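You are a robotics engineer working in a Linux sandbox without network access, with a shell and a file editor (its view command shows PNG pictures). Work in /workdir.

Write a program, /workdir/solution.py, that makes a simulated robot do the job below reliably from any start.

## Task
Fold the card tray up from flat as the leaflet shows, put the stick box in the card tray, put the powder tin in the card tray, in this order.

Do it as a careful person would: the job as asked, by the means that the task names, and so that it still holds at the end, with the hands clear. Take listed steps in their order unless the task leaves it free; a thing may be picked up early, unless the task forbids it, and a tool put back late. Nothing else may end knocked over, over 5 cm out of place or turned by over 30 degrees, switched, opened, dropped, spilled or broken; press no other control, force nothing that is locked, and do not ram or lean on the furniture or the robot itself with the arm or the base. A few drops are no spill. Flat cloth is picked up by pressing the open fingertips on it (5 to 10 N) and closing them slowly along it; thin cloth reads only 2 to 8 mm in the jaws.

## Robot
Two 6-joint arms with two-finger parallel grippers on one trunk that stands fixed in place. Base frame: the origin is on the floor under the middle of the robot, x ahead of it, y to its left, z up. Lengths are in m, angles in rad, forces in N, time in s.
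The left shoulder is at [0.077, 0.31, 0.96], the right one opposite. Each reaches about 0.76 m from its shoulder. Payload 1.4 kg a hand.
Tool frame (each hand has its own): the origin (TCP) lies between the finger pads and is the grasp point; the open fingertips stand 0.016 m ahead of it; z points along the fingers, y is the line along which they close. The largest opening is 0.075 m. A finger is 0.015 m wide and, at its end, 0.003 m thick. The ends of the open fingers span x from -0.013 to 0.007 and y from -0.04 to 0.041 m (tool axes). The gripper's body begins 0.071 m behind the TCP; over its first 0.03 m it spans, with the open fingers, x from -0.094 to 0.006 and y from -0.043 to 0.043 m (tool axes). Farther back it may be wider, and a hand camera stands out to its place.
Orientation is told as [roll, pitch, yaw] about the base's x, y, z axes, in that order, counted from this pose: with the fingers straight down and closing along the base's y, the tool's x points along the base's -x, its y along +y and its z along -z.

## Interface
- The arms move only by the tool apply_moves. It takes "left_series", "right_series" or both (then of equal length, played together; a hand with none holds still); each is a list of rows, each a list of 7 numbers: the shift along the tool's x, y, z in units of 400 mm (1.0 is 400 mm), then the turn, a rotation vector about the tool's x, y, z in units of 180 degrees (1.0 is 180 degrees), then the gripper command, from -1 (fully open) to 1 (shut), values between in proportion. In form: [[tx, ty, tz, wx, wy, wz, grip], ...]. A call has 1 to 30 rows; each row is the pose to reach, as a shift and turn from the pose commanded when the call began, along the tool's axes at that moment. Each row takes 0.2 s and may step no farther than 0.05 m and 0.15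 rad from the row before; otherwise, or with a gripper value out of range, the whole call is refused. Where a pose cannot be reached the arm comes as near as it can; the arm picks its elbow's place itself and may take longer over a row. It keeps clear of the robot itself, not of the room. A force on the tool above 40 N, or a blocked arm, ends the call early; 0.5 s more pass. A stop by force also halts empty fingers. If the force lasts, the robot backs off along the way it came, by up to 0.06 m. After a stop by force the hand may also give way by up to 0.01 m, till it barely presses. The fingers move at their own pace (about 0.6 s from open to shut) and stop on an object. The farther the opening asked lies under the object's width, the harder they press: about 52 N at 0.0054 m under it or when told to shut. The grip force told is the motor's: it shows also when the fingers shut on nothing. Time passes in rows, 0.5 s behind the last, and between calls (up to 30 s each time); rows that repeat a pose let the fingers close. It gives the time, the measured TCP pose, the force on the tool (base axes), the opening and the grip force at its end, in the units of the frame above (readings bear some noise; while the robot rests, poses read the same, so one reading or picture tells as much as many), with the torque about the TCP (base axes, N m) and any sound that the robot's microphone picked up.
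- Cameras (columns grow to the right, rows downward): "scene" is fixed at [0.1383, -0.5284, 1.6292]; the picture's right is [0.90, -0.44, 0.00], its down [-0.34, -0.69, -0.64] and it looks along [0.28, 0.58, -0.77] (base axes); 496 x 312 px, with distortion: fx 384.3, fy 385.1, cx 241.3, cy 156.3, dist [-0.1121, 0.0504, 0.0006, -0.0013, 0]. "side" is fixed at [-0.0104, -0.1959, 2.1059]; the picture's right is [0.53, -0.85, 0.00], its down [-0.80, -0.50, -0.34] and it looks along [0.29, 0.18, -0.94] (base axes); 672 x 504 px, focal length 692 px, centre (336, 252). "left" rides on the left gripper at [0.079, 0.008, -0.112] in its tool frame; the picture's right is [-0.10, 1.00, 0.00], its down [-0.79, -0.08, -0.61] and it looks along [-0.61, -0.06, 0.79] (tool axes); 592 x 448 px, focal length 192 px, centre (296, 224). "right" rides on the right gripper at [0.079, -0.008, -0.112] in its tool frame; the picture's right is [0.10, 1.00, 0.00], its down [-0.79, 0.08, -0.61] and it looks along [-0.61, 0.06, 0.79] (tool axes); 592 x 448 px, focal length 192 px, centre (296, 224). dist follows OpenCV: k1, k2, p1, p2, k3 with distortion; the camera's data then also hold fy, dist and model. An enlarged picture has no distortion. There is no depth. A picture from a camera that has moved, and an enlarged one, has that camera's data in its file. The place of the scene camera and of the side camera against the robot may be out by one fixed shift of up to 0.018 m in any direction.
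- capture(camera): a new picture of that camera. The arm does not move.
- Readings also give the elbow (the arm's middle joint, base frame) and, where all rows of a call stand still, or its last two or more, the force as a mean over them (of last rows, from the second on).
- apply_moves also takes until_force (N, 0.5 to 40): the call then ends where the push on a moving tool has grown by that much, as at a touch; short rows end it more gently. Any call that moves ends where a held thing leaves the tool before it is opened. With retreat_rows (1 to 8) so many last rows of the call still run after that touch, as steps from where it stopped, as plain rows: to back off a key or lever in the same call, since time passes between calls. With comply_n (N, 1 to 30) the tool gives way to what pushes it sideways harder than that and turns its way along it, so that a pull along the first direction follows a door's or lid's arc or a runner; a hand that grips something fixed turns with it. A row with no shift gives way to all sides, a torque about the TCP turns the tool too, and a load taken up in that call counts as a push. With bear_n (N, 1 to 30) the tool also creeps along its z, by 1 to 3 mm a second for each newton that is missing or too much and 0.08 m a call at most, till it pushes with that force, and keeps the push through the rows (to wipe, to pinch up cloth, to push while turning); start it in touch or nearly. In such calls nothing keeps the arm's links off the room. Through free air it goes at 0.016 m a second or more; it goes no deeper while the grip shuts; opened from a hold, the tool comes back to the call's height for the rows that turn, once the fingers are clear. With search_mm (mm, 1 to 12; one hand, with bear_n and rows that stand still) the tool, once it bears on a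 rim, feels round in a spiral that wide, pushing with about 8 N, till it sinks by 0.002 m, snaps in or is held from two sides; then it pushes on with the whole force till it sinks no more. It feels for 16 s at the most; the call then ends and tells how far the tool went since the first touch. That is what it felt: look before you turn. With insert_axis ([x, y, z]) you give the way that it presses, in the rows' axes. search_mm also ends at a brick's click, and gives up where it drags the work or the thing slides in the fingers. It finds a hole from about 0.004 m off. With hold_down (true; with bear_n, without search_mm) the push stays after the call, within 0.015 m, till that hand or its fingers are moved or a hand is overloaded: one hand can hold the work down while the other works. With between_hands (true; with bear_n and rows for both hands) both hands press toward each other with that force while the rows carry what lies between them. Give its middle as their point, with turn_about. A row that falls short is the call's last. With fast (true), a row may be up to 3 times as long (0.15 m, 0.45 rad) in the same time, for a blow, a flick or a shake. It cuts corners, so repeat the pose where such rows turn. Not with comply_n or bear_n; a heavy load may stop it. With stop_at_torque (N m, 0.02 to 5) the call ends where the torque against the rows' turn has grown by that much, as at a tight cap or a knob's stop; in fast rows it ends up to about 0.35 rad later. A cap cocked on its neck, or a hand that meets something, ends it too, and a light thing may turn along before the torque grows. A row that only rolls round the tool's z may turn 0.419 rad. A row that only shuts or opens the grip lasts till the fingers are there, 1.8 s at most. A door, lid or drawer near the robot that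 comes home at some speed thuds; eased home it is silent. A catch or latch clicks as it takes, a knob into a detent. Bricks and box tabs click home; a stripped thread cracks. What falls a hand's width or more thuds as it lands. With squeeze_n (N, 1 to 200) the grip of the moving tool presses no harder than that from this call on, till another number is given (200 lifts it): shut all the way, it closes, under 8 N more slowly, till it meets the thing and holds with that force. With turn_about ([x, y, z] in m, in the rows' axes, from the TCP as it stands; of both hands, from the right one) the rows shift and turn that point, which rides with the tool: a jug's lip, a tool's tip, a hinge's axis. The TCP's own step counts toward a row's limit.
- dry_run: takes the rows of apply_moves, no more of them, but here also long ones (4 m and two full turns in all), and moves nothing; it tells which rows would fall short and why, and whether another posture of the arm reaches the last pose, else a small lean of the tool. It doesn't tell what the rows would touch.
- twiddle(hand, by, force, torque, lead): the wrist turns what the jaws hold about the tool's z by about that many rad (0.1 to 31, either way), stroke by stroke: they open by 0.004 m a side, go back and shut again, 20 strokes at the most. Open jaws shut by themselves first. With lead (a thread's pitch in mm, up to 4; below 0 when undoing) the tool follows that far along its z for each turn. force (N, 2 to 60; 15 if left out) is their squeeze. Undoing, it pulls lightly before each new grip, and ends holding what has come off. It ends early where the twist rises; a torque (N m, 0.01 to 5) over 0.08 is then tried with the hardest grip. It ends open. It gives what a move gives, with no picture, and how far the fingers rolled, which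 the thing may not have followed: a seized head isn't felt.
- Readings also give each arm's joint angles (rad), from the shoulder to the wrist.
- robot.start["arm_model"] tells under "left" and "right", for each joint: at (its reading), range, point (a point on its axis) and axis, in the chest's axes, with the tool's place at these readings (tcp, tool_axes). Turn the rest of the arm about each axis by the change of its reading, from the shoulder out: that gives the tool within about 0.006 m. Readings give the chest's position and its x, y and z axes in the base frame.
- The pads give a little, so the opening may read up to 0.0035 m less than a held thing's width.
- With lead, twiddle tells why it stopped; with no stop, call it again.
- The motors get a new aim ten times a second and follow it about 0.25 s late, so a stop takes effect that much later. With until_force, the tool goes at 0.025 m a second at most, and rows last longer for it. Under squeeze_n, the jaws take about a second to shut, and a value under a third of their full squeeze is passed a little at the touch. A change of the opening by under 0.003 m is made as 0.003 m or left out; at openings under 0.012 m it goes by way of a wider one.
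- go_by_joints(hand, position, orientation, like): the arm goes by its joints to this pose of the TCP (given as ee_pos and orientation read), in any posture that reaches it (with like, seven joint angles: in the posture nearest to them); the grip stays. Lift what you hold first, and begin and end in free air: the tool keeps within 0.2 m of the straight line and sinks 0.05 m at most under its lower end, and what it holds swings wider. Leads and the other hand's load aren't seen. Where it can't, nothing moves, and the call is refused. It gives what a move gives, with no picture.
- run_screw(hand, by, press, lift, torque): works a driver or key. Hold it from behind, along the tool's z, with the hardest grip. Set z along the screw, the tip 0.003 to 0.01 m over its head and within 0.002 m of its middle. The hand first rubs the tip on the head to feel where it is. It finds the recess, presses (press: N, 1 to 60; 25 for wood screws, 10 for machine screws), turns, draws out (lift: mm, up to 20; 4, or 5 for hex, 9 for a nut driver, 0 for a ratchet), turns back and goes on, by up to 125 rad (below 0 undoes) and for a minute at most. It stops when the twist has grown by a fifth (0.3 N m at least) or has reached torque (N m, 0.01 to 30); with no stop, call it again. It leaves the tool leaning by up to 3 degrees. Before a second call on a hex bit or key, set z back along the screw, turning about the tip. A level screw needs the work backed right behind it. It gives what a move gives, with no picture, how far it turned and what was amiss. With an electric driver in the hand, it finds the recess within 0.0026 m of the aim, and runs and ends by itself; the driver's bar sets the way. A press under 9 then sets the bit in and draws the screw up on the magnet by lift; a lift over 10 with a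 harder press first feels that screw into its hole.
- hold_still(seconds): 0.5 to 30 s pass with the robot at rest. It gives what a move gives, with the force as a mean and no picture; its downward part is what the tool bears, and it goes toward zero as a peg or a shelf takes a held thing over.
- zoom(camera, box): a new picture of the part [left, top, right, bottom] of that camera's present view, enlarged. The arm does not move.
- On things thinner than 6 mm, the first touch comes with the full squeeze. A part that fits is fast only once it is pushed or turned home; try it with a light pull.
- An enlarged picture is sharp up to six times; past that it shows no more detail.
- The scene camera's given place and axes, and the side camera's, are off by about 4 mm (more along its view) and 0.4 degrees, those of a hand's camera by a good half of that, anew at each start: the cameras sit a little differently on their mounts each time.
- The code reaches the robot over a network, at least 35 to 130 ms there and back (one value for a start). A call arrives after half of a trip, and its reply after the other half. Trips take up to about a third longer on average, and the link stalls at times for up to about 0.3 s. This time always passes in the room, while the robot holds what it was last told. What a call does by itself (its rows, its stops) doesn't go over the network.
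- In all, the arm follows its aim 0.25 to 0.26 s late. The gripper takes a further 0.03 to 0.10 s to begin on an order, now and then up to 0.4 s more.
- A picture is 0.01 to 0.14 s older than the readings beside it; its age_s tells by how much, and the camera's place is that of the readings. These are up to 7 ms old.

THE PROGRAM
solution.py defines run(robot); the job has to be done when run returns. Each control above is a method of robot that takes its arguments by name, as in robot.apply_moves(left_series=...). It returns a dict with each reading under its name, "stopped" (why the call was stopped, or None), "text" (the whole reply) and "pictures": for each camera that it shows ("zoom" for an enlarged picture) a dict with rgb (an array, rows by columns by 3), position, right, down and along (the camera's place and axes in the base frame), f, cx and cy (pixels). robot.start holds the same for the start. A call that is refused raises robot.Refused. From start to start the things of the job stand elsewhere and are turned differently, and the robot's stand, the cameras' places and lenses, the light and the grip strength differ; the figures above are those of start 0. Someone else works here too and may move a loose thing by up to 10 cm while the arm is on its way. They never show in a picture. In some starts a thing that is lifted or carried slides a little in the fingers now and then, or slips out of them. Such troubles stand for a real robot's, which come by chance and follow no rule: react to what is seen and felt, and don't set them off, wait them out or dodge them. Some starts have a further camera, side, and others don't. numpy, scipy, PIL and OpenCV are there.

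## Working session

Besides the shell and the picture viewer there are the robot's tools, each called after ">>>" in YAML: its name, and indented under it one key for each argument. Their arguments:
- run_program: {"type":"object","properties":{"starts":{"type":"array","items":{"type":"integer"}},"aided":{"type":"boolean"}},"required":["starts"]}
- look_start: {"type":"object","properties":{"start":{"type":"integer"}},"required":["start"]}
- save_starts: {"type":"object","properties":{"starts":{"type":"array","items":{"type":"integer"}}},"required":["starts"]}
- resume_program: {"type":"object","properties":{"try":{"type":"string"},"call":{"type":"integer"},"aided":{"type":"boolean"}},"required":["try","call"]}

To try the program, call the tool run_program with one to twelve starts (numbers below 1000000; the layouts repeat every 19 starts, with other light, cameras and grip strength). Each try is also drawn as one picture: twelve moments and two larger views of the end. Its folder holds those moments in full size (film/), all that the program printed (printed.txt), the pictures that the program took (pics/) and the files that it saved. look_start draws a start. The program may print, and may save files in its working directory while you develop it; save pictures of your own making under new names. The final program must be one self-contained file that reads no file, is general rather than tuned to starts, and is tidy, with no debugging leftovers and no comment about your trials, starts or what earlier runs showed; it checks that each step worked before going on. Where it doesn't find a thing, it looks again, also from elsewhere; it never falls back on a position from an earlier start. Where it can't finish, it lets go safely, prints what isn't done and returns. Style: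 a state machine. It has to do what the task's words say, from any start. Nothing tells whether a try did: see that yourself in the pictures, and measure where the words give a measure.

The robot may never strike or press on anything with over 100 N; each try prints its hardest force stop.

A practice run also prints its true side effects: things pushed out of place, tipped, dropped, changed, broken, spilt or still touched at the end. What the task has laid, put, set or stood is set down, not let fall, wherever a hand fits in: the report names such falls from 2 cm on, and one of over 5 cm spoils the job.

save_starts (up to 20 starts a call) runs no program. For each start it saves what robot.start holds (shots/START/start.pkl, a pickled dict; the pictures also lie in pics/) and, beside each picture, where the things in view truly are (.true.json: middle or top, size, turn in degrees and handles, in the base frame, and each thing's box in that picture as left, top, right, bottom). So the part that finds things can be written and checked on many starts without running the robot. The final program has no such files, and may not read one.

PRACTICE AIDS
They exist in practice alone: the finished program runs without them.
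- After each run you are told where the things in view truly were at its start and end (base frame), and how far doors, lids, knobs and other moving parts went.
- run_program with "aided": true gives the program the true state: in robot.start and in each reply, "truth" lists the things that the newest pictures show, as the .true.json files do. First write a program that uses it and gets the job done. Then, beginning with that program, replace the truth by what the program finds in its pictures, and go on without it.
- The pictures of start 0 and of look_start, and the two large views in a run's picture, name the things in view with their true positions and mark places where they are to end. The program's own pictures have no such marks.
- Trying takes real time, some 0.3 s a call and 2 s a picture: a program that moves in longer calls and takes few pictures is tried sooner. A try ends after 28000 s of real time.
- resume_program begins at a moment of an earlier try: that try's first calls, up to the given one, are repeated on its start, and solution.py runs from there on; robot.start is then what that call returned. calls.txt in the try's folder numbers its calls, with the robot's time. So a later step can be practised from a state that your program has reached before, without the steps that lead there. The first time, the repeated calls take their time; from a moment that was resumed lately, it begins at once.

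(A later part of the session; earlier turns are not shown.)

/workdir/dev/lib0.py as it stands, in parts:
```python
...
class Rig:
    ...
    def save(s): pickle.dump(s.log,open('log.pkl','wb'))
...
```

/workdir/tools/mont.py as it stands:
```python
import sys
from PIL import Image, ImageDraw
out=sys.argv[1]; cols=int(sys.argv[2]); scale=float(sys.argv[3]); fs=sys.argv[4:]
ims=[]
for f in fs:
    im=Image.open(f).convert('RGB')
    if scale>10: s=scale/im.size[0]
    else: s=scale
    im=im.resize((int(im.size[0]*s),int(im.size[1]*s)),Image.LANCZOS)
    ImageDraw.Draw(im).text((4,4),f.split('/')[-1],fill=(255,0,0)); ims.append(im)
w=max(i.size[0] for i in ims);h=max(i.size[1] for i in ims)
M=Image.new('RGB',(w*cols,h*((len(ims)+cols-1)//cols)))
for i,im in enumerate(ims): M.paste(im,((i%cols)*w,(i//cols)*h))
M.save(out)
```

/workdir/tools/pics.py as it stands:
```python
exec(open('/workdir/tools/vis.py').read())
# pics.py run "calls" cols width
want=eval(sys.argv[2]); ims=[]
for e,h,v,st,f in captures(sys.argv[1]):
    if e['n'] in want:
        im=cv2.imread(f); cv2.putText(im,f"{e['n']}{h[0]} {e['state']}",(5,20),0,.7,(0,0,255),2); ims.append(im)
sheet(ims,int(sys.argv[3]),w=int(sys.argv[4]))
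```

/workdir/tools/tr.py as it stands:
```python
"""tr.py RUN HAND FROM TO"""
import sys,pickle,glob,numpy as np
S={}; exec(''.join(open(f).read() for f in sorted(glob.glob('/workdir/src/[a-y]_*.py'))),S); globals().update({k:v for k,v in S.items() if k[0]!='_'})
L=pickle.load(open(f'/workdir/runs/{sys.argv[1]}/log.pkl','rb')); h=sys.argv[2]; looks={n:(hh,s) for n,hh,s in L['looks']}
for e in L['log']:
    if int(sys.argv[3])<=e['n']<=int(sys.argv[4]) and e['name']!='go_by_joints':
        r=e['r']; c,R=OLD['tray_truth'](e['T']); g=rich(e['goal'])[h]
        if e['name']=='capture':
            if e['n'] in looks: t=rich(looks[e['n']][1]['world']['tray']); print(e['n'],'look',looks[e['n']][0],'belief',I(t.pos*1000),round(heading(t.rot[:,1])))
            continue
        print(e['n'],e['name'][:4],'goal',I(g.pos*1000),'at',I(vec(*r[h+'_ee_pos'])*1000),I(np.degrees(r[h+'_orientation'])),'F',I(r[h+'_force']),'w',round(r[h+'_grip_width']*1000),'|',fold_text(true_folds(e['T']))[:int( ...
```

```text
truly, parts that move: card tray right back ear turns from 90 (shut) to 0 (open) degrees: 0 at the start, -13.2 to 152.4 on the way, 89.6 at the end; card tray back wall turns from 90 (shut) to 0 (open) degrees: 0 at the start, 0 to 141.1 on the way, 89.8 at the end; card tray right outer wall turns from 90 (shut) to 0 (open) degrees: 0 at the start, 0 to 90.5 on the way, 89.5 at the end; card tray right wall top turns from 90 (shut) to 0 (open) degrees: 0 at the start, 0 to 99.6 on the way, 89.2 at the end; card tray right inner wall turns from 90 (shut) to 0 (open) degrees: 0 at the start, 0 to 106.4 on the way, 90.1 at the end; card tray right front ear turns from 90 (shut) to 0 (open) degrees: 0 at the start, -9 to 150.1 on the way, 89.6 at the end; card tray front wall turns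 from 90 (shut) to 0 (open) degrees: 0 at the start, 0 to 139.1 on the way, 89.4 at the end; card tray left back ear turns from 90 (shut) to 0 (open) degrees: 0 at the start, -13.2 to 150.8 on the way, 89.6 at the end
Done.

start 80: the program ran to its end; ended at 1026 s after 408 calls; force stops 0; side effects: none; picture: runs/082_start80/film.png
truly, at the start (base frame, m): card tray middle [0.451, 0.072, 0.733], turned -66.0 degrees; stick box middle [0.415, 0.39, 0.743], turned 8.0 degrees; card tray inside top [0.454, 0.074, 0.735], turned -66.0 degrees; powder tin middle [0.582, -0.193, 0.754], turned 118.0 degrees; card tray left wall top middle [0.381, 0.227, 0.733], turned to 0.0 degrees (shut 90.0, open 0.0); card tray left outer wall middle [0.394, 0.198, 0.733], turned to 0.0 degrees (shut 90.0, open 0.0); card tray left inner wall middle [0.368, 0.256, 0.733], turned to 0.0 degrees (shut 90.0, open 0.0); card tray left front ear middle [0.309, 0.157, 0.733], turned to 0.0 degrees (shut 90.0, open 0.0); card tray left back ear middle [0.482, 0.234, 0.733], turned to 0.0 degrees (shut 90.0, open 0.0); card tray front wall middle [0.363, 0.033, 0.733], turned to 0.0 degrees (shut 90.0, open 0.0); card tray back wall middle [0.538, 0.111, 0.733], turned to 0.0 degrees (shut 90.0, open 0.0); card tray right outer wall middle [0.507, -0.053, 0.733], turned to 0.0 degrees (shut 90.0, open 0.0); card tray right front ear middle [0.42, -0.089, 0.733], turned to 0.0 degrees (shut 90.0, open 0.0); card tray right back ear middle [0.592, -0.012, 0.733], turned to 0.0 degrees (shut 90.0, open 0.0); leaflet middle [0.755, 0.166, 0.864], turned -80.0 degrees; card tray right wall top middle [0.52, -0.083, 0.733], turned to 0.0 degrees (shut 90.0, open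 0.0)
truly, at the end (base frame, m): card tray middle [0.387, -0.036, 0.733], turned -89.0 degrees; stick box middle [0.383, -0.007, 0.746], turned -90.0 degrees; card tray inside top [0.391, -0.036, 0.735], turned -89.0 degrees; powder tin middle [0.383, -0.106, 0.757], turned -151.0 degrees; card tray right wall top middle [0.388, -0.141, 0.792], turned to 87.0 degrees (shut 90.0, open 0.0); card tray right front ear middle [0.352, -0.141, 0.761], turned to 89.6 degrees (shut 90.0, open 0.0); card tray right outer wall middle [0.389, -0.144, 0.763], turned to 89.5 degrees (shut 90.0, open 0.0); card tray right inner wall middle [0.388, -0.137, 0.763], turned to 92.3 degrees (shut 90.0, open 0.0); card tray right back ear middle [0.425, -0.14, 0.761], turned to 89.6 degrees (shut 90.0, open 0.0); card tray left wall top middle [0.386, 0.07, 0.792], turned to 86.8 degrees (shut 90.0, open 0.0); card tray left front ear middle [0.349, 0.069, 0.761], turned to 89.6 degrees (shut 90.0, open 0.0); card tray left outer wall middle [0.386, 0.073, 0.763], turned to 89.5 degrees (shut 90.0, open 0.0); card tray left inner wall middle [0.386, 0.066, 0.763], turned to 92.5 degrees (shut 90.0, open 0.0); card tray front wall middle [0.321, -0.036, 0.762], turned to 90.1 degrees (shut 90.0, open 0.0); card tray left back ear middle [0.423, 0.07, 0.761], turned to 89.6 degrees (shut 90.0, open 0.0); card tray back wall middle [0.454, -0.035, 0.762], turned to 89.8 degrees (shut 90.0, open 0.0)
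truly, parts that move: card tray left wall top turns from 90 (shut) to 0 (open) degrees: 0 at the start, 0 to 99.6 on the way, 86.8 at the end; card tray left outer wall turns from 90 (shut) to 0 (open) degrees: 0 at the start, 0 to 90.5 on the way, 89.5 at the end; card tray left inner wall turns from 90 (shut) to 0 (open) degrees: 0 at the start, 0 to 112.7 on the way, 92.5 at the end; card tray left front ear turns from 90 (shut) to 0 (open) degrees: 0 at the start, -14.7 to 151.5 on the way, 89.6 at the end; card tray left back ear turns from 90 (shut) to 0 (open) degrees: 0 at the start, -27.9 to 153 on the way, 89.6 at the end; card tray front wall turns from 90 (shut) to 0 (open) degrees: 0 at the start, 0 to 141.8 on the way, 90.1 at the end; card tray back wall turns from 90 (shut) to 0 (open) degrees: 0 at the start, 0 to 146.9 on the way, 89.8 at the end; card tray right outer wall turns from 90 (shut) to 0 (open) degrees: 0 at the start, 0 to 90.7 on the way, 89.5 at the end
Done.

start 83: the program ran to its end; ended at 1018 s after 401 calls; force stops 0; side effects: none; picture: runs/082_start83/film.png
truly, at the start (base frame, m): card tray middle [0.443, 0.148, 0.749], turned -69.0 degrees; stick box middle [0.489, 0.469, 0.759], turned 175.0 degrees; card tray inside top [0.447, 0.149, 0.751], turned -69.0 degrees; powder tin middle [0.569, -0.133, 0.77], turned -174.0 degrees; card tray left inner wall middle [0.372, 0.337, 0.749], turned to 0.0 degrees (shut 90.0, open 0.0); card tray left wall top middle [0.383, 0.307, 0.749], turned to 0.0 degrees (shut 90.0, open 0.0); card tray left front ear middle [0.307, 0.241, 0.749], turned to 0.0 degrees (shut 90.0, open 0.0); card tray left outer wall middle [0.395, 0.277, 0.749], turned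 to 0.0 degrees (shut 90.0, open 0.0); card tray left back ear middle [0.484, 0.307, 0.749], turned to 0.0 degrees (shut 90.0, open 0.0); card tray right front ear middle [0.402, -0.011, 0.749], turned to 0.0 degrees (shut 90.0, open 0.0)
truly, at the end (base frame, m): card tray middle [0.394, 0.037, 0.749], turned -79.0 degrees; stick box middle [0.385, 0.065, 0.762], turned 101.0 degrees; card tray inside top [0.398, 0.038, 0.751], turned -79.0 degrees; powder tin middle [0.403, -0.026, 0.773], turned -102.0 degrees; card tray left wall top middle [0.374, 0.14, 0.807], turned to 88.2 degrees (shut 90.0, open 0.0); card tray left front ear middle [0.338, 0.133, 0.777], turned to 89.6 degrees (shut 90.0, open 0.0); card tray left outer wall middle [0.373, 0.143, 0.778], turned to 89.5 degrees (shut 90.0, open 0.0); card tray left inner wall middle [0.375, 0.136, 0.779], turned to 91.1 degrees (shut 90.0, open 0.0); card tray left back ear middle [0.41, 0.147, 0.777], turned to 89.6 degrees (shut 90.0, open 0.0); card tray right front ear middle [0.379, -0.073, 0.777], turned to 89.6 degrees (shut 90.0, open 0.0); card tray right wall top middle [0.415, -0.066, 0.807], turned to 89.2 degrees (shut 90.0, open 0.0); card tray right outer wall middle [0.415, -0.07, 0.778], turned to 89.5 degrees (shut 90.0, open 0.0); card tray right inner wall middle [0.414, -0.063, 0.779], turned to 90.1 degrees (shut 90.0, open 0.0); card tray front wall middle [0.329, 0.024, 0.778], turned to 90.4 degrees (shut 90.0, open 0.0); card tray right back ear middle [0.451, -0.059, 0.777], turned to 89.6 degrees (shut 90.0, open 0.0); card tray back wall middle [0.459, 0.05, 0.778], turned to 90.5 degrees (shut 90.0, open 0.0)
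truly, parts that move: card tray left inner wall turns from 90 (shut) to 0 (open) degrees: 0 at the start, 0 to 111.4 on the way, 91.1 at the end; card tray left wall top turns from 90 (shut) to 0 (open) degrees: 0 at the start, 0 to 99.6 on the way, 88.2 at the end; card tray left front ear turns from 90 (shut) to 0 (open) degrees: 0 at the start, -13.4 to 149.2 on the way, 89.6 at the end; card tray left outer wall turns from 90 (shut) to 0 (open) degrees: 0 at the start, 0 to 90.5 on the way, 89.5 at the end; card tray left back ear turns from 90 (shut) to 0 (open) degrees: 0 at the start, -12 to 155.2 on the way, 89.6 at the end; card tray right front ear turns from 90 (shut) to 0 (open) degrees: 0 at the start, -13.4 to 151 on the way, 89.6 at the end; card tray front wall turns from 90 (shut) to 0 (open) degrees: 0 at the start, 0 to 141.2 on the way, 90.4 at the end; card tray back wall turns from 90 (shut) to 0 (open) degrees: 0 at the start, 0 to 140.5 on the way, 90.5 at the end
Done.

start 85: the program ran to its end; ended at 1054 s after 414 calls; force stops 0; side effects: none; picture: runs/082_start85/film.png
truly, at the start (base frame, m): card tray middle [0.477, -0.064, 0.742], turned -70.0 degrees; stick box middle [0.708, 0.13, 0.751], turned -93.0 degrees; card tray inside top [0.481, -0.062, 0.743], turned -70.0 degrees; powder tin middle [0.517, -0.414, 0.762], turned -40.0 degrees; card tray left inner wall middle [0.407, 0.125, 0.742], turned to 0.0 degrees (shut 90.0, open 0.0); card tray right front ear middle [0.436, -0.223, 0.742], turned to 0.0 degrees (shut 90.0, open 0.0); card tray left wall top middle [0.418, 0.095, 0.742], turned to 0.0 degrees (shut 90.0, open 0.0)
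truly, at the end (base frame, m): card tray middle [0.375, -0.016, 0.742], turned -91.0 degrees; stick box middle [0.373, 0.007, 0.754], turned -89.0 degrees; card tray inside top [0.379, -0.016, 0.743], turned -91.0 degrees; powder tin middle [0.369, -0.081, 0.765], turned -12.0 degrees; card tray right wall top middle [0.373, -0.121, 0.8], turned to 88.3 degrees (shut 90.0, open 0.0); card tray right front ear middle [0.336, -0.121, 0.77], turned to 89.6 degrees (shut 90.0, open 0.0); card tray right outer wall middle [0.373, -0.125, 0.771], turned to 89.5 degrees (shut 90.0, open 0.0); card tray right inner wall middle [0.373, -0.118, 0.771], turned to 91.0 degrees (shut 90.0, open 0.0); card tray left wall top middle [0.377, 0.089, 0.8], turned to 88.8 degrees (shut 90.0, open 0.0); card tray right back ear middle [0.41, -0.122, 0.77], turned to 89.6 degrees (shut 90.0, open 0.0); card tray left front ear middle [0.34, 0.09, 0.77], turned to 89.6 degrees (shut 90.0, open 0.0); card tray left outer wall middle [0.377, 0.092, 0.771], turned to 89.5 degrees (shut 90.0, open 0.0); card tray left inner wall middle [0.377, 0.085, 0.771], turned to 90.5 degrees (shut 90.0, open 0.0); card tray left back ear middle [0.414, 0.088, 0.77], turned to 89.6 degrees (shut 90.0, open 0.0); card tray front wall middle [0.308, -0.015, 0.771], turned to 89.4 degrees (shut 90.0, open 0.0); card tray back wall middle [0.442, -0.017, 0.771], turned to 89.4 degrees (shut 90.0, open 0.0)
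truly, parts that move: card tray left inner wall turns from 90 (shut) to 0 (open) degrees: 0 at the start, 0 to 106.7 on the way, 90.5 at the end; card tray right front ear turns from 90 (shut) to 0 (open) degrees: 0 at the start, -9.7 to 150.2 on the way, 89.6 at the end; card tray left wall top turns from 90 (shut) to 0 (open) degrees: 0 at the start, 0 to 99.7 on the way, 88.8 at the end; card tray left front ear turns from 90 (shut) to 0 (open) degrees: 0 at the start, -9.7 to 148 on the way, 89.6 at the end; card tray left outer wall turns from 90 (shut) to 0 (open) degrees: 0 at the start, 0 to 90.5 on the way, 89.5 at the end; card tray left back ear turns from 90 (shut) to 0 (open) degrees: 0 at the start, -28.2 to 149.5 on the way, 89.6 at the end; card tray front wall turns from 90 (shut) to 0 (open) degrees: 0 at the start, 0 to 139.4 on the way, 89.4 at the end; card tray back wall turns from 90 (shut) to 0 (open) degrees: 0 at the start, 0 to 147 on the way, 89.4 at the end
Done.

start 86: the program ran to its end; ended at 464 s after 185 calls; force stops 1, the hardest at 40 N; side effects: none; picture: runs/082_start86/film.png
truly, at the start (base frame, m): card tray middle [0.303, 0.166, 0.734], turned -59.0 degrees; stick box middle [0.424, 0.426, 0.744], turned 142.0 degrees; card tray inside top [0.306, 0.168, 0.736], turned -59.0 degrees; powder tin middle [0.46, -0.131, 0.755], turned 161.0 degrees; card tray left wall top middle [0.216, 0.312, 0.734], turned to 0.0 degrees (shut 90.0, open 0.0); card tray left back ear middle [0.315, 0.33, 0.734], turned to 0.0 degrees (shut 90.0, open 0.0); card tray left outer wall middle [0.233, 0.285, 0.734], turned to 0.0 degrees (shut 90.0, open 0.0); card tray left inner wall middle [0.2, 0.34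, 0.734], turned to 0.0 degrees (shut 90.0, open 0.0); card tray left front ear middle [0.153, 0.234, 0.734], turned to 0.0 degrees (shut 90.0, open 0.0); card tray back wall middle [0.385, 0.215, 0.734], turned to 0.0 degrees (shut 90.0, open 0.0); card tray front wall middle [0.221, 0.117, 0.734], turned to 0.0 degrees (shut 90.0, open 0.0); card tray right back ear middle [0.453, 0.099, 0.734], turned to 0.0 degrees (shut 90.0, open 0.0); card tray right outer wall middle [0.373, 0.048, 0.734], turned to 0.0 degrees (shut 90.0, open 0.0); leaflet middle [0.57, 0.146, 0.865], turned -76.0 degrees; card tray right front ear middle [0.291, 0.002, 0.734], turned to 0.0 degrees (shut 90.0, open 0.0); card tray right wall top middle [0.39, 0.02, 0.734], turned to 0.0 degrees (shut 90.0, open 0.0)
truly, at the end (base frame, m): card tray middle [0.34, -0.078, 0.734], turned -66.0 degrees; stick box middle [0.424, 0.426, 0.744], turned 142.0 degrees; card tray inside top [0.344, -0.076, 0.736], turned -66.0 degrees; powder tin middle [0.543, -0.138, 0.755], turned -49.0 degrees; card tray front wall middle [0.276, -0.106, 0.763], turned to 82.8 degrees (shut 90.0, open 0.0); card tray left front ear middle [0.217, 0.015, 0.761], turned to -11.1 degrees (shut 90.0, open 0.0); card tray right front ear middle [0.324, -0.231, 0.761], turned to -11.1 degrees (shut 90.0, open 0.0); card tray back wall middle [0.411, -0.047, 0.761], turned to 67.1 degrees (shut 90.0, open 0.0); card tray left outer wall middle [0.285, 0.048, 0.734], turned to 0.1 degrees (shut 90.0, open 0.0); card tray right outer wall middle [0.395, -0.204, 0.734], turned to -0.0 degrees (shut 90.0, open 0.0); card tray left wall top middle [0.272, 0.078, 0.734], turned to -0.0 degrees (shut 90.0, open 0.0);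 card tray left back ear middle [0.357, 0.076, 0.76], turned to 0.0 degrees (shut 90.0, open 0.0); card tray right wall top middle [0.408, -0.234, 0.734], turned to -0.0 degrees (shut 90.0, open 0.0); card tray right back ear middle [0.465, -0.171, 0.76], turned to 0.0 degrees (shut 90.0, open 0.0); card tray left inner wall middle [0.259, 0.107, 0.734], turned to -0.0 degrees (shut 90.0, open 0.0); card tray right inner wall middle [0.421, -0.263, 0.734], turned to -0.0 degrees (shut 90.0, open 0.0)
truly, parts that move: card tray left wall top turns from 90 (shut) to 0 (open) degrees: 0 at the start, 0 to 0 on the way, -0 at the end; card tray left back ear turns from 90 (shut) to 0 (open) degrees: 0 at the start, 0 to 0 on the way, 0 at the end; card tray left outer wall turns from 90 (shut) to 0 (open) degrees: 0 at the start, 0 to 2.6 on the way, 0.1 at the end; card tray left inner wall turns from 90 (shut) to 0 (open) degrees: 0 at the start, 0 to 0 on the way, -0 at the end; card tray left front ear turns from 90 (shut) to 0 (open) degrees: 0 at the start, -24.1 to 0.1 on the way, -11.1 at the end; card tray back wall turns from 90 (shut) to 0 (open) degrees: 0 at the start, 0 to 116.5 on the way, 67.1 at the end; card tray front wall turns from 90 (shut) to 0 (open) degrees: 0 at the start, 0 to 144.9 on the way, 82.8 at the end; card tray right back ear turns from 90 (shut) to 0 (open) degrees: 0 at the start, 0 to 0 on the way, 0 at the end
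fold_wall: the left arm stopped short: stopped in row 5 (right hand): the force on the tool passed its limit at 40 N (the readings are from after the stop); the commanded pose is now the measured one
move_tray: the tray is out of sight
recover: the left arm stopped short: out of reach
recover: the left arm stopped short: out of reach
recover: the left arm stopped short: out of reach
recover: the left arm stopped short: out of reach
recover: the left arm stopped short: out of reach

start 87: the program ran to its end; ended at 1438 s after 571 calls; force stops 0; side effects: none; picture: runs/082_start87/film.png
truly, at the start (base frame, m): card tray middle [0.539, -0.036, 0.733], turned -61.0 degrees; stick box middle [0.353, 0.245, 0.743], turned -29.0 degrees; card tray inside top [0.543, -0.034, 0.735], turned -61.0 degrees; powder tin middle [0.543, -0.276, 0.754], turned 163.0 degrees; card tray left front ear middle [0.392, 0.037, 0.733], turned to 0.0 degrees (shut 90.0, open 0.0); card tray left inner wall middle [0.442, 0.141, 0.733], turned to 0.0 degrees (shut 90.0, open 0.0); card tray left wall top middle [0.458, 0.113, 0.733], turned to 0.0 degrees (shut 90.0, open 0.0); card tray left outer wall middle [0.473, 0.085, 0.733], turned to 0.0 degrees (shut 90.0, open 0.0); card tray front wall middle [0.455, -0.082, 0.733], turned to 0.0 degrees (shut 90.0, open 0.0); card tray left back ear middle [0.557, 0.127, 0.733], turned to 0.0 degrees (shut 90.0, open 0.0)
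truly, at the end (base frame, m): card tray middle [0.388, 0.052, 0.733], turned -88.0 degrees; stick box middle [0.538, 0.285, 0.743], turned -50.0 degrees; card tray inside top [0.392, 0.052, 0.735], turned -88.0 degrees; powder tin middle [0.543, -0.276, 0.754], turned 163.0 degrees; card tray left front ear middle [0.313, 0.184, 0.761], turned to -0.6 degrees (shut 90.0, open 0.0); card tray left inner wall middle [0.382, 0.253, 0.735], turned to 0.7 degrees (shut 90.0, open 0.0); card tray left wall top middle [0.383, 0.221, 0.734], turned to 0.9 degrees (shut 90.0, open 0.0); card tray left outer wall middle [0.384, 0.189, 0.734], turned to 0.8 degrees (shut 90.0, open 0.0); card tray right inner wall middle [0.393, -0.117, 0.789], turned to 38.8 degrees (shut 90.0, open 0.0); card tray left back ear middle [0.454, 0.188, 0.761], turned to -1.0 degrees (shut 90.0, open 0.0); card tray right wall top middle [0.392, -0.112, 0.759], turned to 22.8 degrees (shut 90.0, open 0.0); card tray right outer wall middle [0.392, -0.083, 0.745], turned to 23.2 degrees (shut 90.0, open 0.0); card tray right front ear middle [0.35, -0.055, 0.765], turned to 89.2 degrees (shut 90.0, open 0.0); card tray front wall middle [0.317, 0.05, 0.762], turned to 81.4 degrees (shut 90.0, open 0.0); card tray right back ear middle [0.432, -0.053, 0.765], turned to 87.4 degrees (shut 90.0, open 0.0); card tray back wall middle [0.458, 0.054, 0.762], turned to 82.2 degrees (shut 90.0, open 0.0)
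truly, parts that move: card tray left front ear turns from 90 (shut) to 0 (open) degrees: 0 at the start, -4.5 to 0 on the way, -0.6 at the end; card tray left inner wall turns from 90 (shut) to 0 (open) degrees: 0 at the start, 0 to 10.6 on the way, 0.7 at the end; card tray left wall top turns from 90 (shut) to 0 (open) degrees: 0 at the start, 0 to 13.6 on the way, 0.9 at the end; card tray left outer wall turns from 90 (shut) to 0 (open) degrees: 0 at the start, -0.1 to 2 on the way, 0.8 at the end; card tray front wall turns from 90 (shut) to 0 (open) degrees: 0 at the start, 0 to 136.8 on the way, 81.4 at the end; card tray left back ear turns from 90 (shut) to 0 (open) degrees: 0 at the start, -6.2 to 0 on the way, -1 at the end; card tray right front ear turns from 90 (shut) to 0 (open) degrees: 0 at the start, -4.5 to 156.8 on the way, 89.2 at the end; card tray right outer wall turns from 90 (shut) to 0 (open) degrees: 0 at the start, -10.2 to 91.1 on the way, 23.2 at the end
clear_away: the fingers missed the stick box
clear_away: the left arm stopped short: stopped in row 3 (left hand): the held thing left the tool; the commanded pose is now the measured one
crease_walls: the right arm does not reach that far
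roll_end: the right arm stopped short: stopped in row 4 (right hand): the held thing left the tool; the commanded pose is now the measured one
Not done: the tray is not folded; the stick box is not in the tray; the powder tin is not in the tray

start 89: the program ran to its end; ended at 1173 s after 459 calls; force stops 0; side effects: none; picture: runs/082_start89/film.png
truly, at the start (base frame, m): card tray middle [0.448, -0.073, 0.749], turned 77.0 degrees; stick box middle [0.435, 0.258, 0.759], turned 64.0 degrees; card tray inside top [0.445, -0.072, 0.751], turned 77.0 degrees; powder tin middle [0.358, -0.329, 0.77], turned 178.0 degrees; card tray left back ear middle [0.327, -0.183, 0.749], turned to 0.0 degrees (shut 90.0, open 0.0); card tray left wall top middle [0.411, -0.238, 0.749], turned to 0.0 degrees (shut 90.0, open 0.0); card tray left outer wall middle [0.418, -0.207, 0.749], turned to 0.0 degrees (shut 90.0, open 0.0); card tray left inner wall middle [0.404, -0.269, 0.749], turned to 0.0 degrees (shut 90.0, open 0.0); card tray right back ear middle [0.386, 0.08, 0.749], turned to 0.0 degrees (shut 90.0, open 0.0); card tray back wall middle [0.355, -0.051, 0.749], turned to 0.0 degrees (shut 90.0, open 0.0); card tray left front ear middle [0.511, -0.225, 0.749], turned to 0.0 degrees (shut 90.0, open 0.0); card tray right wall top middle [0.486, 0.093, 0.749], turned to 0.0 degrees (shut 90.0, open 0.0); card tray right outer wall middle [0.479, 0.062, 0.749], turned to 0.0 degrees (shut 90.0, open 0.0); card tray right inner wall middle [0.493, 0.124, 0.749], turned to 0.0 degrees (shut 90.0, open 0.0); card tray front wall middle [0.542, -0.094, 0.749], turned to 0.0 degrees (shut 90.0, open 0.0); card tray right front ear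 middle [0.57, 0.038, 0.749], turned to 0.0 degrees (shut 90.0, open 0.0)
truly, at the end (base frame, m): card tray middle [0.397, -0.028, 0.749], turned 90.0 degrees; stick box middle [0.394, 0.005, 0.762], turned -90.0 degrees; card tray inside top [0.393, -0.028, 0.751], turned 90.0 degrees; powder tin middle [0.393, -0.089, 0.773], turned -92.0 degrees; card tray left wall top middle [0.397, -0.133, 0.807], turned to 88.9 degrees (shut 90.0, open 0.0); card tray left back ear middle [0.36, -0.133, 0.777], turned to 89.6 degrees (shut 90.0, open 0.0); card tray left outer wall middle [0.397, -0.136, 0.778], turned to 89.5 degrees (shut 90.0, open 0.0); card tray left inner wall middle [0.397, -0.129, 0.779], turned to 90.4 degrees (shut 90.0, open 0.0); card tray left front ear middle [0.433, -0.133, 0.777], turned to 89.6 degrees (shut 90.0, open 0.0); card tray right wall top middle [0.397, 0.077, 0.807], turned to 88.9 degrees (shut 90.0, open 0.0); card tray right back ear middle [0.36, 0.077, 0.777], turned to 89.6 degrees (shut 90.0, open 0.0); card tray right outer wall middle [0.397, 0.081, 0.778], turned to 89.5 degrees (shut 90.0, open 0.0); card tray right inner wall middle [0.397, 0.073, 0.779], turned to 90.4 degrees (shut 90.0, open 0.0); card tray back wall middle [0.33, -0.028, 0.778], turned to 89.4 degrees (shut 90.0, open 0.0); card tray front wall middle [0.463, -0.028, 0.778], turned to 90.4 degrees (shut 90.0, open 0.0)
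truly, parts that move: card tray left back ear turns from 90 (shut) to 0 (open) degrees: 0 at the start, -17 to 150.7 on the way, 89.6 at the end; card tray left wall top turns from 90 (shut) to 0 (open) degrees: 0 at the start, 0 to 98 on the way, 88.9 at the end; card tray left outer wall turns from 90 (shut) to 0 (open) degrees: 0 at the start, 0 to 90.8 on the way, 89.5 at the end; card tray left inner wall turns from 90 (shut) to 0 (open) degrees: 0 at the start, 0 to 107.5 on the way, 90.4 at the end; card tray right back ear turns from 90 (shut) to 0 (open) degrees: 0 at the start, -17 to 148.4 on the way, 89.6 at the end; card tray back wall turns from 90 (shut) to 0 (open) degrees: 0 at the start, 0 to 142.4 on the way, 89.4 at the end; card tray left front ear turns from 90 (shut) to 0 (open) degrees: 0 at the start, -12.2 to 149.9 on the way, 89.6 at the end; card tray right wall top turns from 90 (shut) to 0 (open) degrees: 0 at the start, -0.1 to 99.7 on the way, 88.9 at the end
seat_end: the left camera does not find the tray
Done.

start 92: the program ran to its end; ended at 1055 s after 408 calls; force stops 0; side effects: none; picture: runs/082_start92/film.png
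truly, at the start (base frame, m): card tray middle [0.376, 0.059, 0.735], turned -70.0 degrees; stick box middle [0.294, 0.352, 0.745], turned 146.0 degrees; card tray inside top [0.379, 0.06, 0.737], turned -70.0 degrees; powder tin middle [0.504, -0.207, 0.756], turned -92.0 degrees; card tray left wall top middle [0.319, 0.219, 0.735], turned to 0.0 degrees (shut 90.0, open 0.0); card tray left inner wall middle [0.308, 0.249, 0.735], turned to 0.0 degrees (shut 90.0, open 0.0); card tray left outer wall middle [0.329, 0.189, 0.735], turned to 0.0 degrees (shut 90.0, open 0.0); card tray left back ear middle [0.419, 0.217, 0.735], turned to 0.0 degrees (shut 90.0, open 0.0); card tray left front ear middle [0.242, 0.154, 0.735], turned to 0.0 degrees (shut 90.0, open 0.0); card tray right front ear middle [0.332, -0.1, 0.735], turned to 0.0 degrees (shut 90.0, open 0.0); card tray front wall middle [0.285, 0.027, 0.735], turned to 0.0 degrees (shut 90.0, open 0.0); card tray back wall middle [0.466, 0.091, 0.735], turned to 0.0 degrees (shut 90.0, open 0.0); card tray right outer wall middle [0.422, -0.071, 0.735], turned to 0.0 degrees (shut 90.0, open 0.0); card tray right wall top middle [0.433, -0.101, 0.735], turned to 0.0 degrees (shut 90.0, open 0.0); leaflet middle [0.62, 0.127, 0.866], turned -80.0 degrees; card tray right inner wall middle [0.443, -0.131, 0.735], turned to 0.0 degrees (shut 90.0, open 0.0)
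truly, at the end (base frame, m): card tray middle [0.355, -0.038, 0.735], turned -91.0 degrees; stick box middle [0.351, -0.011, 0.748], turned 89.0 degrees; card tray inside top [0.359, -0.038, 0.737], turned -91.0 degrees; powder tin middle [0.351, -0.104, 0.759], turned -63.0 degrees; card tray right wall top middle [0.354, -0.143, 0.793], turned to 88.2 degrees (shut 90.0, open 0.0); card tray right outer wall middle [0.354, -0.146, 0.765], turned to 89.5 degrees (shut 90.0, open 0.0); card tray right inner wall middle [0.354, -0.139, 0.765], turned to 91.1 degrees (shut 90.0, open 0.0); card tray right back ear middle [0.391, -0.143, 0.763], turned to 89.6 degrees (shut 90.0, open 0.0); card tray left wall top middle [0.357, 0.067, 0.793], turned to 88.7 degrees (shut 90.0, open 0.0); card tray left front ear middle [0.32, 0.068, 0.763], turned to 89.6 degrees (shut 90.0, open 0.0); card tray left outer wall middle [0.357, 0.071, 0.765], turned to 89.5 degrees (shut 90.0, open 0.0); card tray left inner wall middle [0.357, 0.063, 0.765], turned to 90.6 degrees (shut 90.0, open 0.0); card tray left back ear middle [0.393, 0.067, 0.763], turned to 89.6 degrees (shut 90.0, open 0.0); card tray front wall middle [0.289, -0.037, 0.764], turned to 90.1 degrees (shut 90.0, open 0.0); card tray back wall middle [0.422, -0.039, 0.764], turned to 90.5 degrees (shut 90.0, open 0.0); leaflet middle [0.62, 0.127, 0.866], turned -80.0 degrees
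truly, parts that move: card tray left wall top turns from 90 (shut) to 0 (open) degrees: 0 at the start, 0 to 99.6 on the way, 88.7 at the end; card tray left inner wall turns from 90 (shut) to 0 (open) degrees: 0 at the start, 0 to 112 on the way, 90.6 at the end; card tray left outer wall turns from 90 (shut) to 0 (open) degrees: 0 at the start, -0.1 to 90.5 on the way, 89.5 at the end; card tray left back ear turns from 90 (shut) to 0 (open) degrees: 0 at the start, -25.2 to 153.8 on the way, 89.6 at the end; card tray left front ear turns from 90 (shut) to 0 (open) degrees: 0 at the start, -12.8 to 156 on the way, 89.6 at the end; card tray right front ear turns from 90 (shut) to 0 (open) degrees: 0 at the start, -12.8 to 153 on the way, 89.6 at the end; card tray front wall turns from 90 (shut) to 0 (open) degrees: 0 at the start, 0 to 140.9 on the way, 90.1 at the end; card tray back wall turns from 90 (shut) to 0 (open) degrees: 0 at the start, 0 to 145.3 on the way, 90.5 at the end
Done.
```

```bash
cd /workdir && python3 tools/sum.py 082 | cut -c1-520
```

```text
75: @0 tray[-11 7 1], crease46/27, wall-83/27, wall+83/88, END 389 sim 988 real 1397 cpu 79 |  W 90 89 L o 90 86 93 R o 90 88 91 [-27  -4  13]t0 [67 -4 24]t0
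77: crease26/48@8 tray[-4 10 0], wall-@58!! 71 the left camera does not find the tray , recover@71 w+=41/48, wall-84/47, wall+@122!! 141 the right arm stopped short: stopped in row 2 (left hand): the fo, recover@141 w+=55/66, wall+@159!! 175 the left arm stopped short: stopped in row 2 (right hand): the fo, recover, wall+@193!! 208 the right arm stopped short: stopped in row 2 (left hand): the fo, recover, move, wall+83/82, END 569 sim 1462 real 1923 cpu 175 |  W 89 89 L o 90 89 90 R o 90 89 91 [-26  -3  12]t0 [65 
79: crease22/51, wall-84/50, wall+84/83, END 415 sim 1074 real 1486 cpu 82 |  W 90 89 L o 90 89 90 R o 90 89 90 [28  4 12]t0 [-64   4  23]t0
80: crease27/46, wall-84/45, wall+84/88, END 408 sim 1026 real 1425 cpu 79 |  W 90 90 L o 90 87 92 R o 90 87 92 [-29  -3  13]t0 [70 -5 24]t0
83: crease26/46, wall-84/46, wall+84/84, END 401 sim 1018 real 1384 cpu 79 |  W 90 90 L o 90 88 91 R o 90 89 90 [-29  -3  13]t0 [64 -3 24]t0
85: crease46/20, wall-83/21, wall+83/88, packbox@375(again), END 414 sim 1054 real 1463 cpu 94 |  W 89 89 L o 90 89 90 R o 90 88 91 [-23  -2  12]t0 [65 -5 23]t0
86: cleartin, crease23/51, wall-86/51, wall+@117!! 136 the left arm stopped short: stopped in row 5 (right hand): the fo, recover, move@154!! 165 the tray is out of sight ,  169 left hand out of reach, approached as far as the arm can row 3 (row 3: the arm would meet the o,  170 left hand out of reach, approached as far as the arm can row 1 (row 1: the arm would meet the o, recover@165!! 170 the left arm stopped short: out of reach ,  172 left hand out of reach, approached as far as the arm can row 1 (row 1: the ar
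87: clearbox@8!! 17 the fingers missed the stick box , recover, clearbox@33!! 44 the left arm stopped short: stopped in row 3 (left hand): the held, recover, clearbox, crease@84!! 91 the right arm does not reach that far , recover, slide, slide, crease27/44, wall-81/43, wall+81/82, raise+@310(again), raise+@327(again), raise+@347(again), move, raise+@401(again), roll+@460!! 492 the right arm stopped short: stopped in row 4 (right hand): the h, recover, move@512(again), raise+@541(again)@541 w+=92/86, END 571 sim 14
89: clearbox, crease22/49, wall-85/49, wall+85/84, @163 w+=80/86, seat-@375!! 384 the left camera does not find the tray , recover, END 459 sim 1173 real 1560 cpu 97 |  W 89 90 L o 90 89 90 R o 90 89 90 [33  3 13]t0 [-61   4  24]t0
92: crease27/45, wall-84/45, wall+84/86, END 408 sim 1055 real 1428 cpu 85 |  W 90 90 L o 90 89 91 R o 90 88 91 [-27  -4  13]t0 [66 -3 24]t0
```

```bash
cd /workdir && sed -E 's/\(the readings.*measured one//' runs/082_start77/out.txt | head -16 | cut -c1-250; sed -E 's/\(the readings.*measured one//' runs/082_start86/out.txt | head -12| cut -c1-250; python3 tools/tr.py 082_start77 left 136 141;python3 tools/tr.py 082_start77 right 139 141; python3 tools/tr.py 082_start86 right 131 136;python3 tools/tr.py 082_start86 left 133 136
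```

```text
 7 l ERR tray[4 9 -2]
0 survey | W 0 0 @[328 4] 37 
 56 l ERR tray[-5 12 0]
8 crease_walls room 20 l [-50 135]10[-12 6] pin [0 -91]113[32 -18] | W 26 48 @[372 -7] 1 ERR tray[-4 10 0]
58 fold_wall -1 room 18 l [-80 -134]0[-15 0] pin [50 20]61[14 0] TROUBLE 71 the left camera does not find the tray | W 26 48 @[372 -7] 1
71 recover | W 26 48 @[372 -7] 1 ERR w+=41/48
97 fold_wall -1 room 18 l [-80 -134]0[-15 0] pin [50 20]61[14 0] | W 84 47 L e -1 0 R e -1 0 @[376 -9] -1 
122 fold_wall 1 room 16 r [80 123]180[0 0] pin [-50 -20]120[-23 -13] TROUBLE 141 the right arm stopped short: stopped in row 2 (left hand): the force on the tool passed its limit at 40 N  | W 84 77 L e -1 0 R e -1 0 @[358 -10] -7
 152 r ERR w+=51/66
141 recover | W 84 66 L e -1 0 R e -1 0 @[354 -11] -8 ERR w+=55/66
159 fold_wall 1 room 17 l [-80 123]0[0 0] pin [50 -20]60[23 -13] TROUBLE 175 the left arm stopped short: stopped in row 2 (right hand): the force on the tool passed its limit at 40 N  | W 83 79 L e -1 0 R e -1 0 @[338 -6] -2
175 recover | W 83 66 L e -1 0 R e -1 0 @[331 -4] -1 
193 fold_wall 1 room 16 r [80 123]180[15 0] pin [-50 -20]120[-12 -7] TROUBLE 208 the right arm stopped short: stopped in row 2 (left hand): the force on the tool passed its limit at 40 N  | W 83 80 L e -1 0 R e -1 0 @[314 -3] -8
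208 recover | W 83 66 L e -1 0 R e -1 0 @[310 -4] -10 
226 move_tray room 20 l [0 123]0[0 0] | W 83 66 L e -1 0 R e -1 0 @[352 -1] -2 
257 fold_wall 1 room 17 l [-80 123]0[-15 0] pin [50 -20]60[12 -7] | W 83 82 L e -1 -1 R e -1 -1 @[343 2] 3 
0 survey | W 0 0 @[303 166] 31 
8 clear_away powder tin | W 0 0 @[303 166] 31 
28 crease_walls room 20 l [-50 135]11[-23 6] pin [0 -91]143[37 0] | W 23 51 @[368 -64] 16 
90 fold_wall -1 room 17 l [-80 -135]0[0 0] pin [50 0]90[37 0] | W 86 51 L e -11 0 R e -11 0 @[369 -64] 15 
117 fold_wall 1 room 15 l [-80 123]0[0 0] pin [50 -20]84[32 -18] TROUBLE 136 the left arm stopped short: stopped in row 5 (right hand): the force on the tool passed its limit at 40 N  | W 86 82 L e -11 0 R e -11 0 @[345 -75] 23
136 recover | W 86 67 L e -11 0 R e -11 0 @[340 -76] 24 
154 move_tray room 20 l [0 -123]0[0 0] TROUBLE 165 the tray is out of sight | W 83 67 L e -11 0 R e -11 0 @[340 -78] 23 tilt 5
 169 left hand out of reach, approached as far as the arm can row 3 (row 3: the arm would meet the other arm; short by 0.006 m and 0.0 rad)
 170 left hand out of reach, approached as far as the arm can row 1 (row 1: the arm would meet the other arm; short by 0.012 m and 0.017 rad)
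165 recover TROUBLE 170 the left arm stopped short: out of reach | W 83 67 L e -11 0 R e -11 0 @[340 -78] 23
 172 left hand out of reach, approached as far as the arm can row 1 (row 1: the arm would meet the other arm; short by 0.021 m and 0.017 rad)
 173 left hand out of reach, approached as far as the arm can row 1 (row 1: the arm would meet the other arm; short by 0.012 m and 0.017 rad)
136 look right belief [384  -6 731] 0
137 appl goal [359  39 752] at [360  38 753] [-26   1  27] F [-1 -2 17] w 39 | W 84 90  [377 -11 732] 0 t 0
138 hold goal [359  39 752] at [360  38 753] [-26   1  27] F [-1 -2 16] w 39 | W 84 90  [377 -11 732] 0 t 0
139 appl goal [359  39 752] at [358  36 755] [-27   2  27] F [-3 -1 20] w 39 | W 84 114 [372 -14 736] -3 t 3
140 hold goal [359  39 752] at [358  36 755] [-27   2  27] F [-2 -1 17] w 39 | W 84 114 [372 -14 736] -3 t 3
141 appl goal [359  39 752] at [358  32 757] [-28   3  26] F [0 0 0] w 40 | W 84 77  [358 -10 732] -7 t 0
139 appl goal [421 -98 776] at [ 424 -103  766] [-26   3  88] F [ 8  4 -8] w 2 | W 84 114 [372 -14 736] -3 t 3
140 hold goal [421 -98 776] at [ 423 -103  766] [-26   3  88] F [  7   3 -10] w 2 | W 84 114 [372 -14 736] -3 t 3
141 appl goal [383 -98 764] at [ 425 -102  773] [-27   2  87] F [-2 -2  1] w 28 | W 84 77  [358 -10 732] -7 t 0
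131 look left belief [367 -63 732] 15
132 appl goal [ 358 -118  753] at [ 356 -115  756] [ 37 -16   9] F [-3 -1 23] w 39 | W 86 90  [370 -63 733] 14 t 0
133 hold goal [ 358 -118  753] at [ 356 -115  756] [ 37 -16   9] F [-4 -1 24] w 39 | W 86 90  [370 -63 733] 14 t 0
134 appl goal [ 358 -118  753] at [ 354 -115  756] [ 38 -16   9] F [-5 -1 23] w 39 | W 86 116 [367 -62 733] 16 t 0
135 hold goal [ 358 -118  753] at [ 354 -115  756] [ 38 -16   9] F [-3  1 23] w 39 | W 86 116 [367 -62 733] 16 t 0
136 appl goal [ 358 -118  753] at [ 353 -110  762] [ 40 -15   8] F [ 0 -1  0] w 40 | W 86 82  [345 -75 733] 23 t 0
133 hold goal [408  25 781] at [409  25 771] [  1  -2 -73] F [ 7 -5 -3] w 2 | W 86 90  [370 -63 733] 14 t 0
134 appl goal [384  18 781] at [388  22 769] [ 28  -4 -72] F [ 7 -3 -4] w 2 | W 86 116 [367 -62 733] 16 t 0
135 hold goal [384  18 781] at [388  22 769] [ 28  -4 -72] F [ 6 -4 -5] w 2 | W 86 116 [367 -62 733] 16 t 0
136 appl goal [346   7 767] at [372  17 778] [ 29  -4 -72] F [0 2 0] w 28 | W 86 82  [345 -75 733] 23 t 0
```

```bash
cd /workdir && python3 tools/tr.py 082_start86 right 162 166; python3 tools/tr.py 082_start86 left 163 163; sed -E 's/\(the readings.*measured one//; s/; the commanded.*one//' runs/082_start87/out.txt | cut -c1-210; ls runs/082_start86/pics | tail -3; python3 tools/pics.py 082_start86 "165" 1 590; cp /tmp/m.png /tmp/m1.png;  python3 tools/pics.py 082_start77 "71" 1 590; cp /tmp/m.png /tmp/m2.png; python3 tools/pics.py 082_start89 "384" 1 590; cp /tmp/m.png /tmp/m3.png; python3 tools/mont.py /tmp/m.png 3 500 /tmp/m1.png /tmp/m2.png /tmp/m3.png
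```

```text
162 hold goal [ 280 -340  940] at [ 280 -340  940] [  0   0 -30] F [ 0  0 -2] w 0 | W 83 67  [340 -78 739] 24 t 5
163 appl goal [ 382 -191  945] at [ 380 -189  943] [ 0 -9 25] F [4 2 4] w 0 | W 83 67  [340 -78 738] 23 t 5
165 look right belief [338 -76 732] 24
166 appl goal [ 382 -191  945] at [ 380 -190  942] [ 0 -9 25] F [-1  0  2] w 0 | W 83 67  [340 -78 738] 23 t 5
163 appl goal [ 267 -113  783] at [ 269 -111  779] [  2  -3 -64] F [ 1 -2 -2] w 2 | W 83 67  [340 -78 738] 23 t 5
0 survey | W 0 0 @[539 -36] 29 
8 clear_away stick box TROUBLE 17 the fingers missed the stick box | W 0 0 @[539 -36] 29
17 recover | W 0 0 @[539 -36] 29 
33 clear_away stick box TROUBLE 44 the left arm stopped short: stopped in row 3 (left hand): the held thing left the tool | W 0 0 @[539 -36] 29
44 recover | W 0 0 @[539 -36] 29 
65 clear_away stick box | W 0 0 @[539 -36] 29 
84 crease_walls room 11 l [-75 -135]-11[-23 -6] pin [0 91]83[18 -32] TROUBLE 91 the right arm does not reach that far | W 0 0 @[539 -36] 29
91 recover | W 0 0 @[527 -38] 29 
108 slide_blank room 20 l [-75 -44]120[0 0] | W 0 0 @[403 33] 31 
108 slide_blank room 20 l [-75 -44]120[0 0] | W 0 0 @[403 33] 31 
 125 r ERR tray[-8 -1 0]
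 153 r ERR tray[2 -10 -7]
121 crease_walls room 20 l [-50 135]0[0 8] pin [0 -91]3[13 -23] | W 27 44 @[390 39] 5 
173 fold_wall -1 room 18 l [-80 -133]0[-15 0] pin [50 0]90[37 0] | W 81 43 L e -1 0 R e -1 0 @[393 40] 3 
199 fold_wall 1 room 17 r [80 123]180[15 0] pin [-50 -20]120[-23 -13] | W 81 82 L e -1 -1 R e -1 -1 @[387 39] -1 
230 fold_ear 1 -1 room 14 r [151 -86]-173[28 -22] pin [-80 -68]-1[-12 -4] | W 85 82 L e -1 -1 R e 94 -1 @[388 39] -1 
257 fold_ear 1 1 room 18 r [145 94]146[29 8] pin [-70 68]2[-24 4] | W 82 86 L e -1 -1 R e 93 93 @[386 40] -2 
282 raise_end 1 room 17 r [235 0]76[21 -29] pin [-40 68]-179[-12 4] | W 81 85 L e -1 -1 o 1 0 0 R e 93 93 @[391 47] -1 
310 raise_end 1 room 17 r [235 0]76[21 -29] pin [-40 68]-179[-12 4] | W 81 86 L e -1 -1 o 1 0 0 R e 93 93 @[400 63] 0 
327 raise_end 1 room 18 r [235 0]76[21 -29] pin [-40 68]-179[-12 4] | W 81 86 L e -1 -1 o 1 1 1 R e 93 93 @[405 75] 1 
347 raise_end 1 room 18 r [235 0]76[21 -29] pin [-40 68]-179[-12 4] | W 81 86 L e -1 -1 o 1 1 1 R e 93 93 o 0 4 27 @[405 81] 1 
 387 r ERR tray[1 -6 -8]
364 move_tray room 20 l [0 123]0[0 0] | W 81 82 L e -1 -1 o 0 1 1 R e 93 93 o 0 4 26 @[401 44] -0 
401 raise_end 1 room 18 r [235 0]76[21 -29] pin [-40 68]-179[-12 4] | W 81 86 L e -1 -1 o 1 1 1 R e 94 93 o 45 8 39 @[402 50] 0 
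423 roll_end 1 room 8 r [177 0]90[15 0] pin [-90 -66]0[0 0] | W 90 82 L e -1 -1 o 0 1 1 R e 90 87 o 52 34 70 @[402 50] -0 
460 roll_end 1 room 20 r [140 0]90[0 0] pin [-80 -66]0[-12 0] TROUBLE 492 the right arm stopped short: stopped in row 4 (right hand): the held thing left the tool | W 85 82 L e -1 -1 o 2 1 1 R e 89 87 o 16 18 2
492 recover | W 82 82 L e -1 -1 o 1 1 1 R e 89 87 o 17 18 27 @[417 21] -5 
512 move_tray room 20 l [0 -123]0[0 0] | W 82 82 L e -1 -1 o 0 1 1 R e 89 87 o 18 18 27 @[382 47] 1 
541 raise_end 1 room 16 r [235 0]76[21 -29] pin [-40 68]-179[-12 4] | W 81 86 L e -1 -1 o 1 1 1 R e 89 87 o 23 23 39 @[388 52] 2 ERR w+=92/86
END 571 sim 1438 real 1852 cpu 180
195_left.png
201_right.json
201_right.pngTraceback (most recent call last):
  File "/workdir/tools/pics.py", line 5, in <module>
    if e['n'] in want:
       ^^^^^^^^^^^^^^
TypeError: argument of type 'int' is not iterable
Traceback (most recent call last):
  File "/workdir/tools/pics.py", line 5, in <module>
    if e['n'] in want:
       ^^^^^^^^^^^^^^
TypeError: argument of type 'int' is not iterable
Traceback (most recent call last):
  File "/workdir/tools/pics.py", line 5, in <module>
    if e['n'] in want:
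       ^^^^^^^^^^^^^^
TypeError: argument of type 'int' is not iterable
```

View /tmp/m.png

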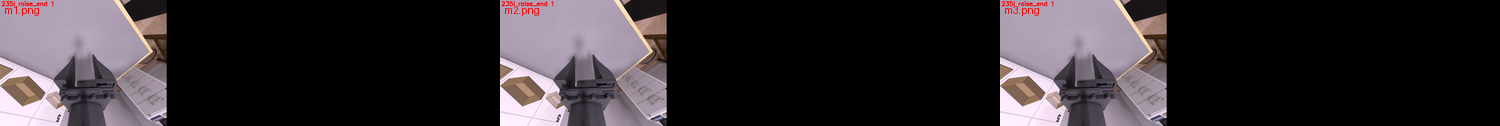

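```bash
cd /workdir && python3 tools/pics.py 082_start86 "165," 1 590; cp /tmp/m.png /tmp/m1.png;  python3 tools/pics.py 082_start77 "71," 1 590; cp /tmp/m.png /tmp/m2.png; python3 tools/pics.py 082_start89 "384," 1 590; cp /tmp/m.png /tmp/m3.png; python3 -c "
from PIL import Image
ims=[Image.open(f'/tmp/m{i}.png').crop((0,0,590,447)).resize((500,379)) for i in (1,2,3)]
o=Image.new('RGB',(1500,379))
for i,m in enumerate(ims): o.paste(m,(500*i,0))
o.save('/tmp/m.png')"; python3 tools/tr.py 082_start87 right 297 306 50; python3 tools/tr.py 082_start87 left 298 302 5;  python3 tools/tr.py 082_start87 right 352 357 60
```

```text
297 look right belief [374  43 726] -2
298 appl goal [ 368 -152  769] at [ 366 -152  772] [ 30 -29 -18] F [-4 -3 16] w 75 | W 81 86 L e -1 -1 R e 93 93 [387  41 732] -2 t 0
299 look right belief [376  46 726] -2
300 appl goal [ 368 -152  769] at [ 367 -151  772] [ 31 -30 -18] F [-3 -3 12] w 75 | W 81 84 L e -1 -1 o 2 0 0 R e 93 93 o -10 -3 -2 [386  41 744] -2 t 4
301 appl goal [ 368 -128  764] at [ 369 -145  770] [ 27 -31 -18] F [-13 -10  27] w 75 | W 81 84 L e -1 -1 o 1 0 0 R e 93 93 o -10 -3 -2 [386  41 744] -1 t 4
302 appl goal [ 368 -128  764] at [ 374 -140  771] [ 28 -32 -19] F [-10  -9  19] w 75 | W 81 85 L e -1 -1 o 1 0 0 R e 93 93 [391  47 732] -1 t 0
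303 appl goal [368  21 821] at [370  42 830] [ 15 -32 -10] F [-3 -8  1] w 75 | W 81 85 L e -1 -1 o 1 0 0 R e 93 93 [391  47 732] -1 t 0
304 hold goal [368  21 821] at [370  42 830] [ 15 -32 -10] F [-2 -4  1] w 75 | W 81 85 L e -1 -1 o 1 0 0 R e 93 93 [391  47 732] -1 t 0
305 appl goal [366 -70 869] at [367 -70 867] [  8 -32  -7] F [ 0  0 -3] w 75 | W 81 85 L e -1 -1 o 1 0 0 R e 93 93 [391  47 732] -1 t 0
306 appl goal [315   2 881] at [315   1 879] [  3 -20  -4] F [-1 -2  1] w 0 | W 81 85 L e -1 -1 o 1 0 0 R e 93 93 [391  47 732] -1 t 0
298 appl goal [457  73 781] at [454  72 776] [ 2 13 85] F [-1  1 14] w 2 | W 81  [387  41 732] -2 t 0
299 look right belief [376  46 726] -2
300 appl goal [459  78 797] at [455  76 791] [ 3 17 86] F [ 6 -4 -4] w 2 | W 81  [386  41 744] -2 t 4
301 appl goal [459  78 797] at [455  76 791] [ 2 17 86] F [ 5 -4 -3] w 2 | W 81  [386  41 744] -1 t 4
302 appl goal [460  75 780] at [457  77 776] [ 3 12 86] F [-1  2 14] w 2 | W 81  [391  47 732] -1 t 0
352 appl goal [ 398 -118  769] at [ 397 -118  772] [ 31 -29 -14] F [-4 -2  9] w 75 | W 81 86 L e -1 -1 o 1 1 1 R e 93 93 [405  75 732] 1 t 0
353 look right belief [394  78 726] 2
354 appl goal [ 398 -118  769] at [ 397 -118  770] [ 31 -29 -14] F [-2 -1  5] w 75 | W 81 84 L e -1 -1 o 2 1 1 R e 93 93 o 0 -1 -1 [404  78 745] 2 t 5
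355 appl goal [397 -93 765] at [ 399 -112  768] [ 27 -30 -14] F [-11 -13  19] w 75 | W 81 84 L e -1 -1 o 2 2 1 R e 93 93 o -3 -1 -1 [403  78 746] 2 t 5
356 appl goal [397 -93 765] at [ 399 -112  768] [ 27 -30 -14] F [-10 -12  16] w 75 | W 81 86 L e -1 -1 o 1 1 1 R e 93 93 [407  79 732] 2 t 0
357 appl goal [387  54 822] at [386  75 829] [ 15 -32  -5] F [-4 -5  1] w 75 | W 81 86 L e -1 -1 o 1 1 1 R e 93 93 o 0 4 27 [405  81 732] 1 t 0
```

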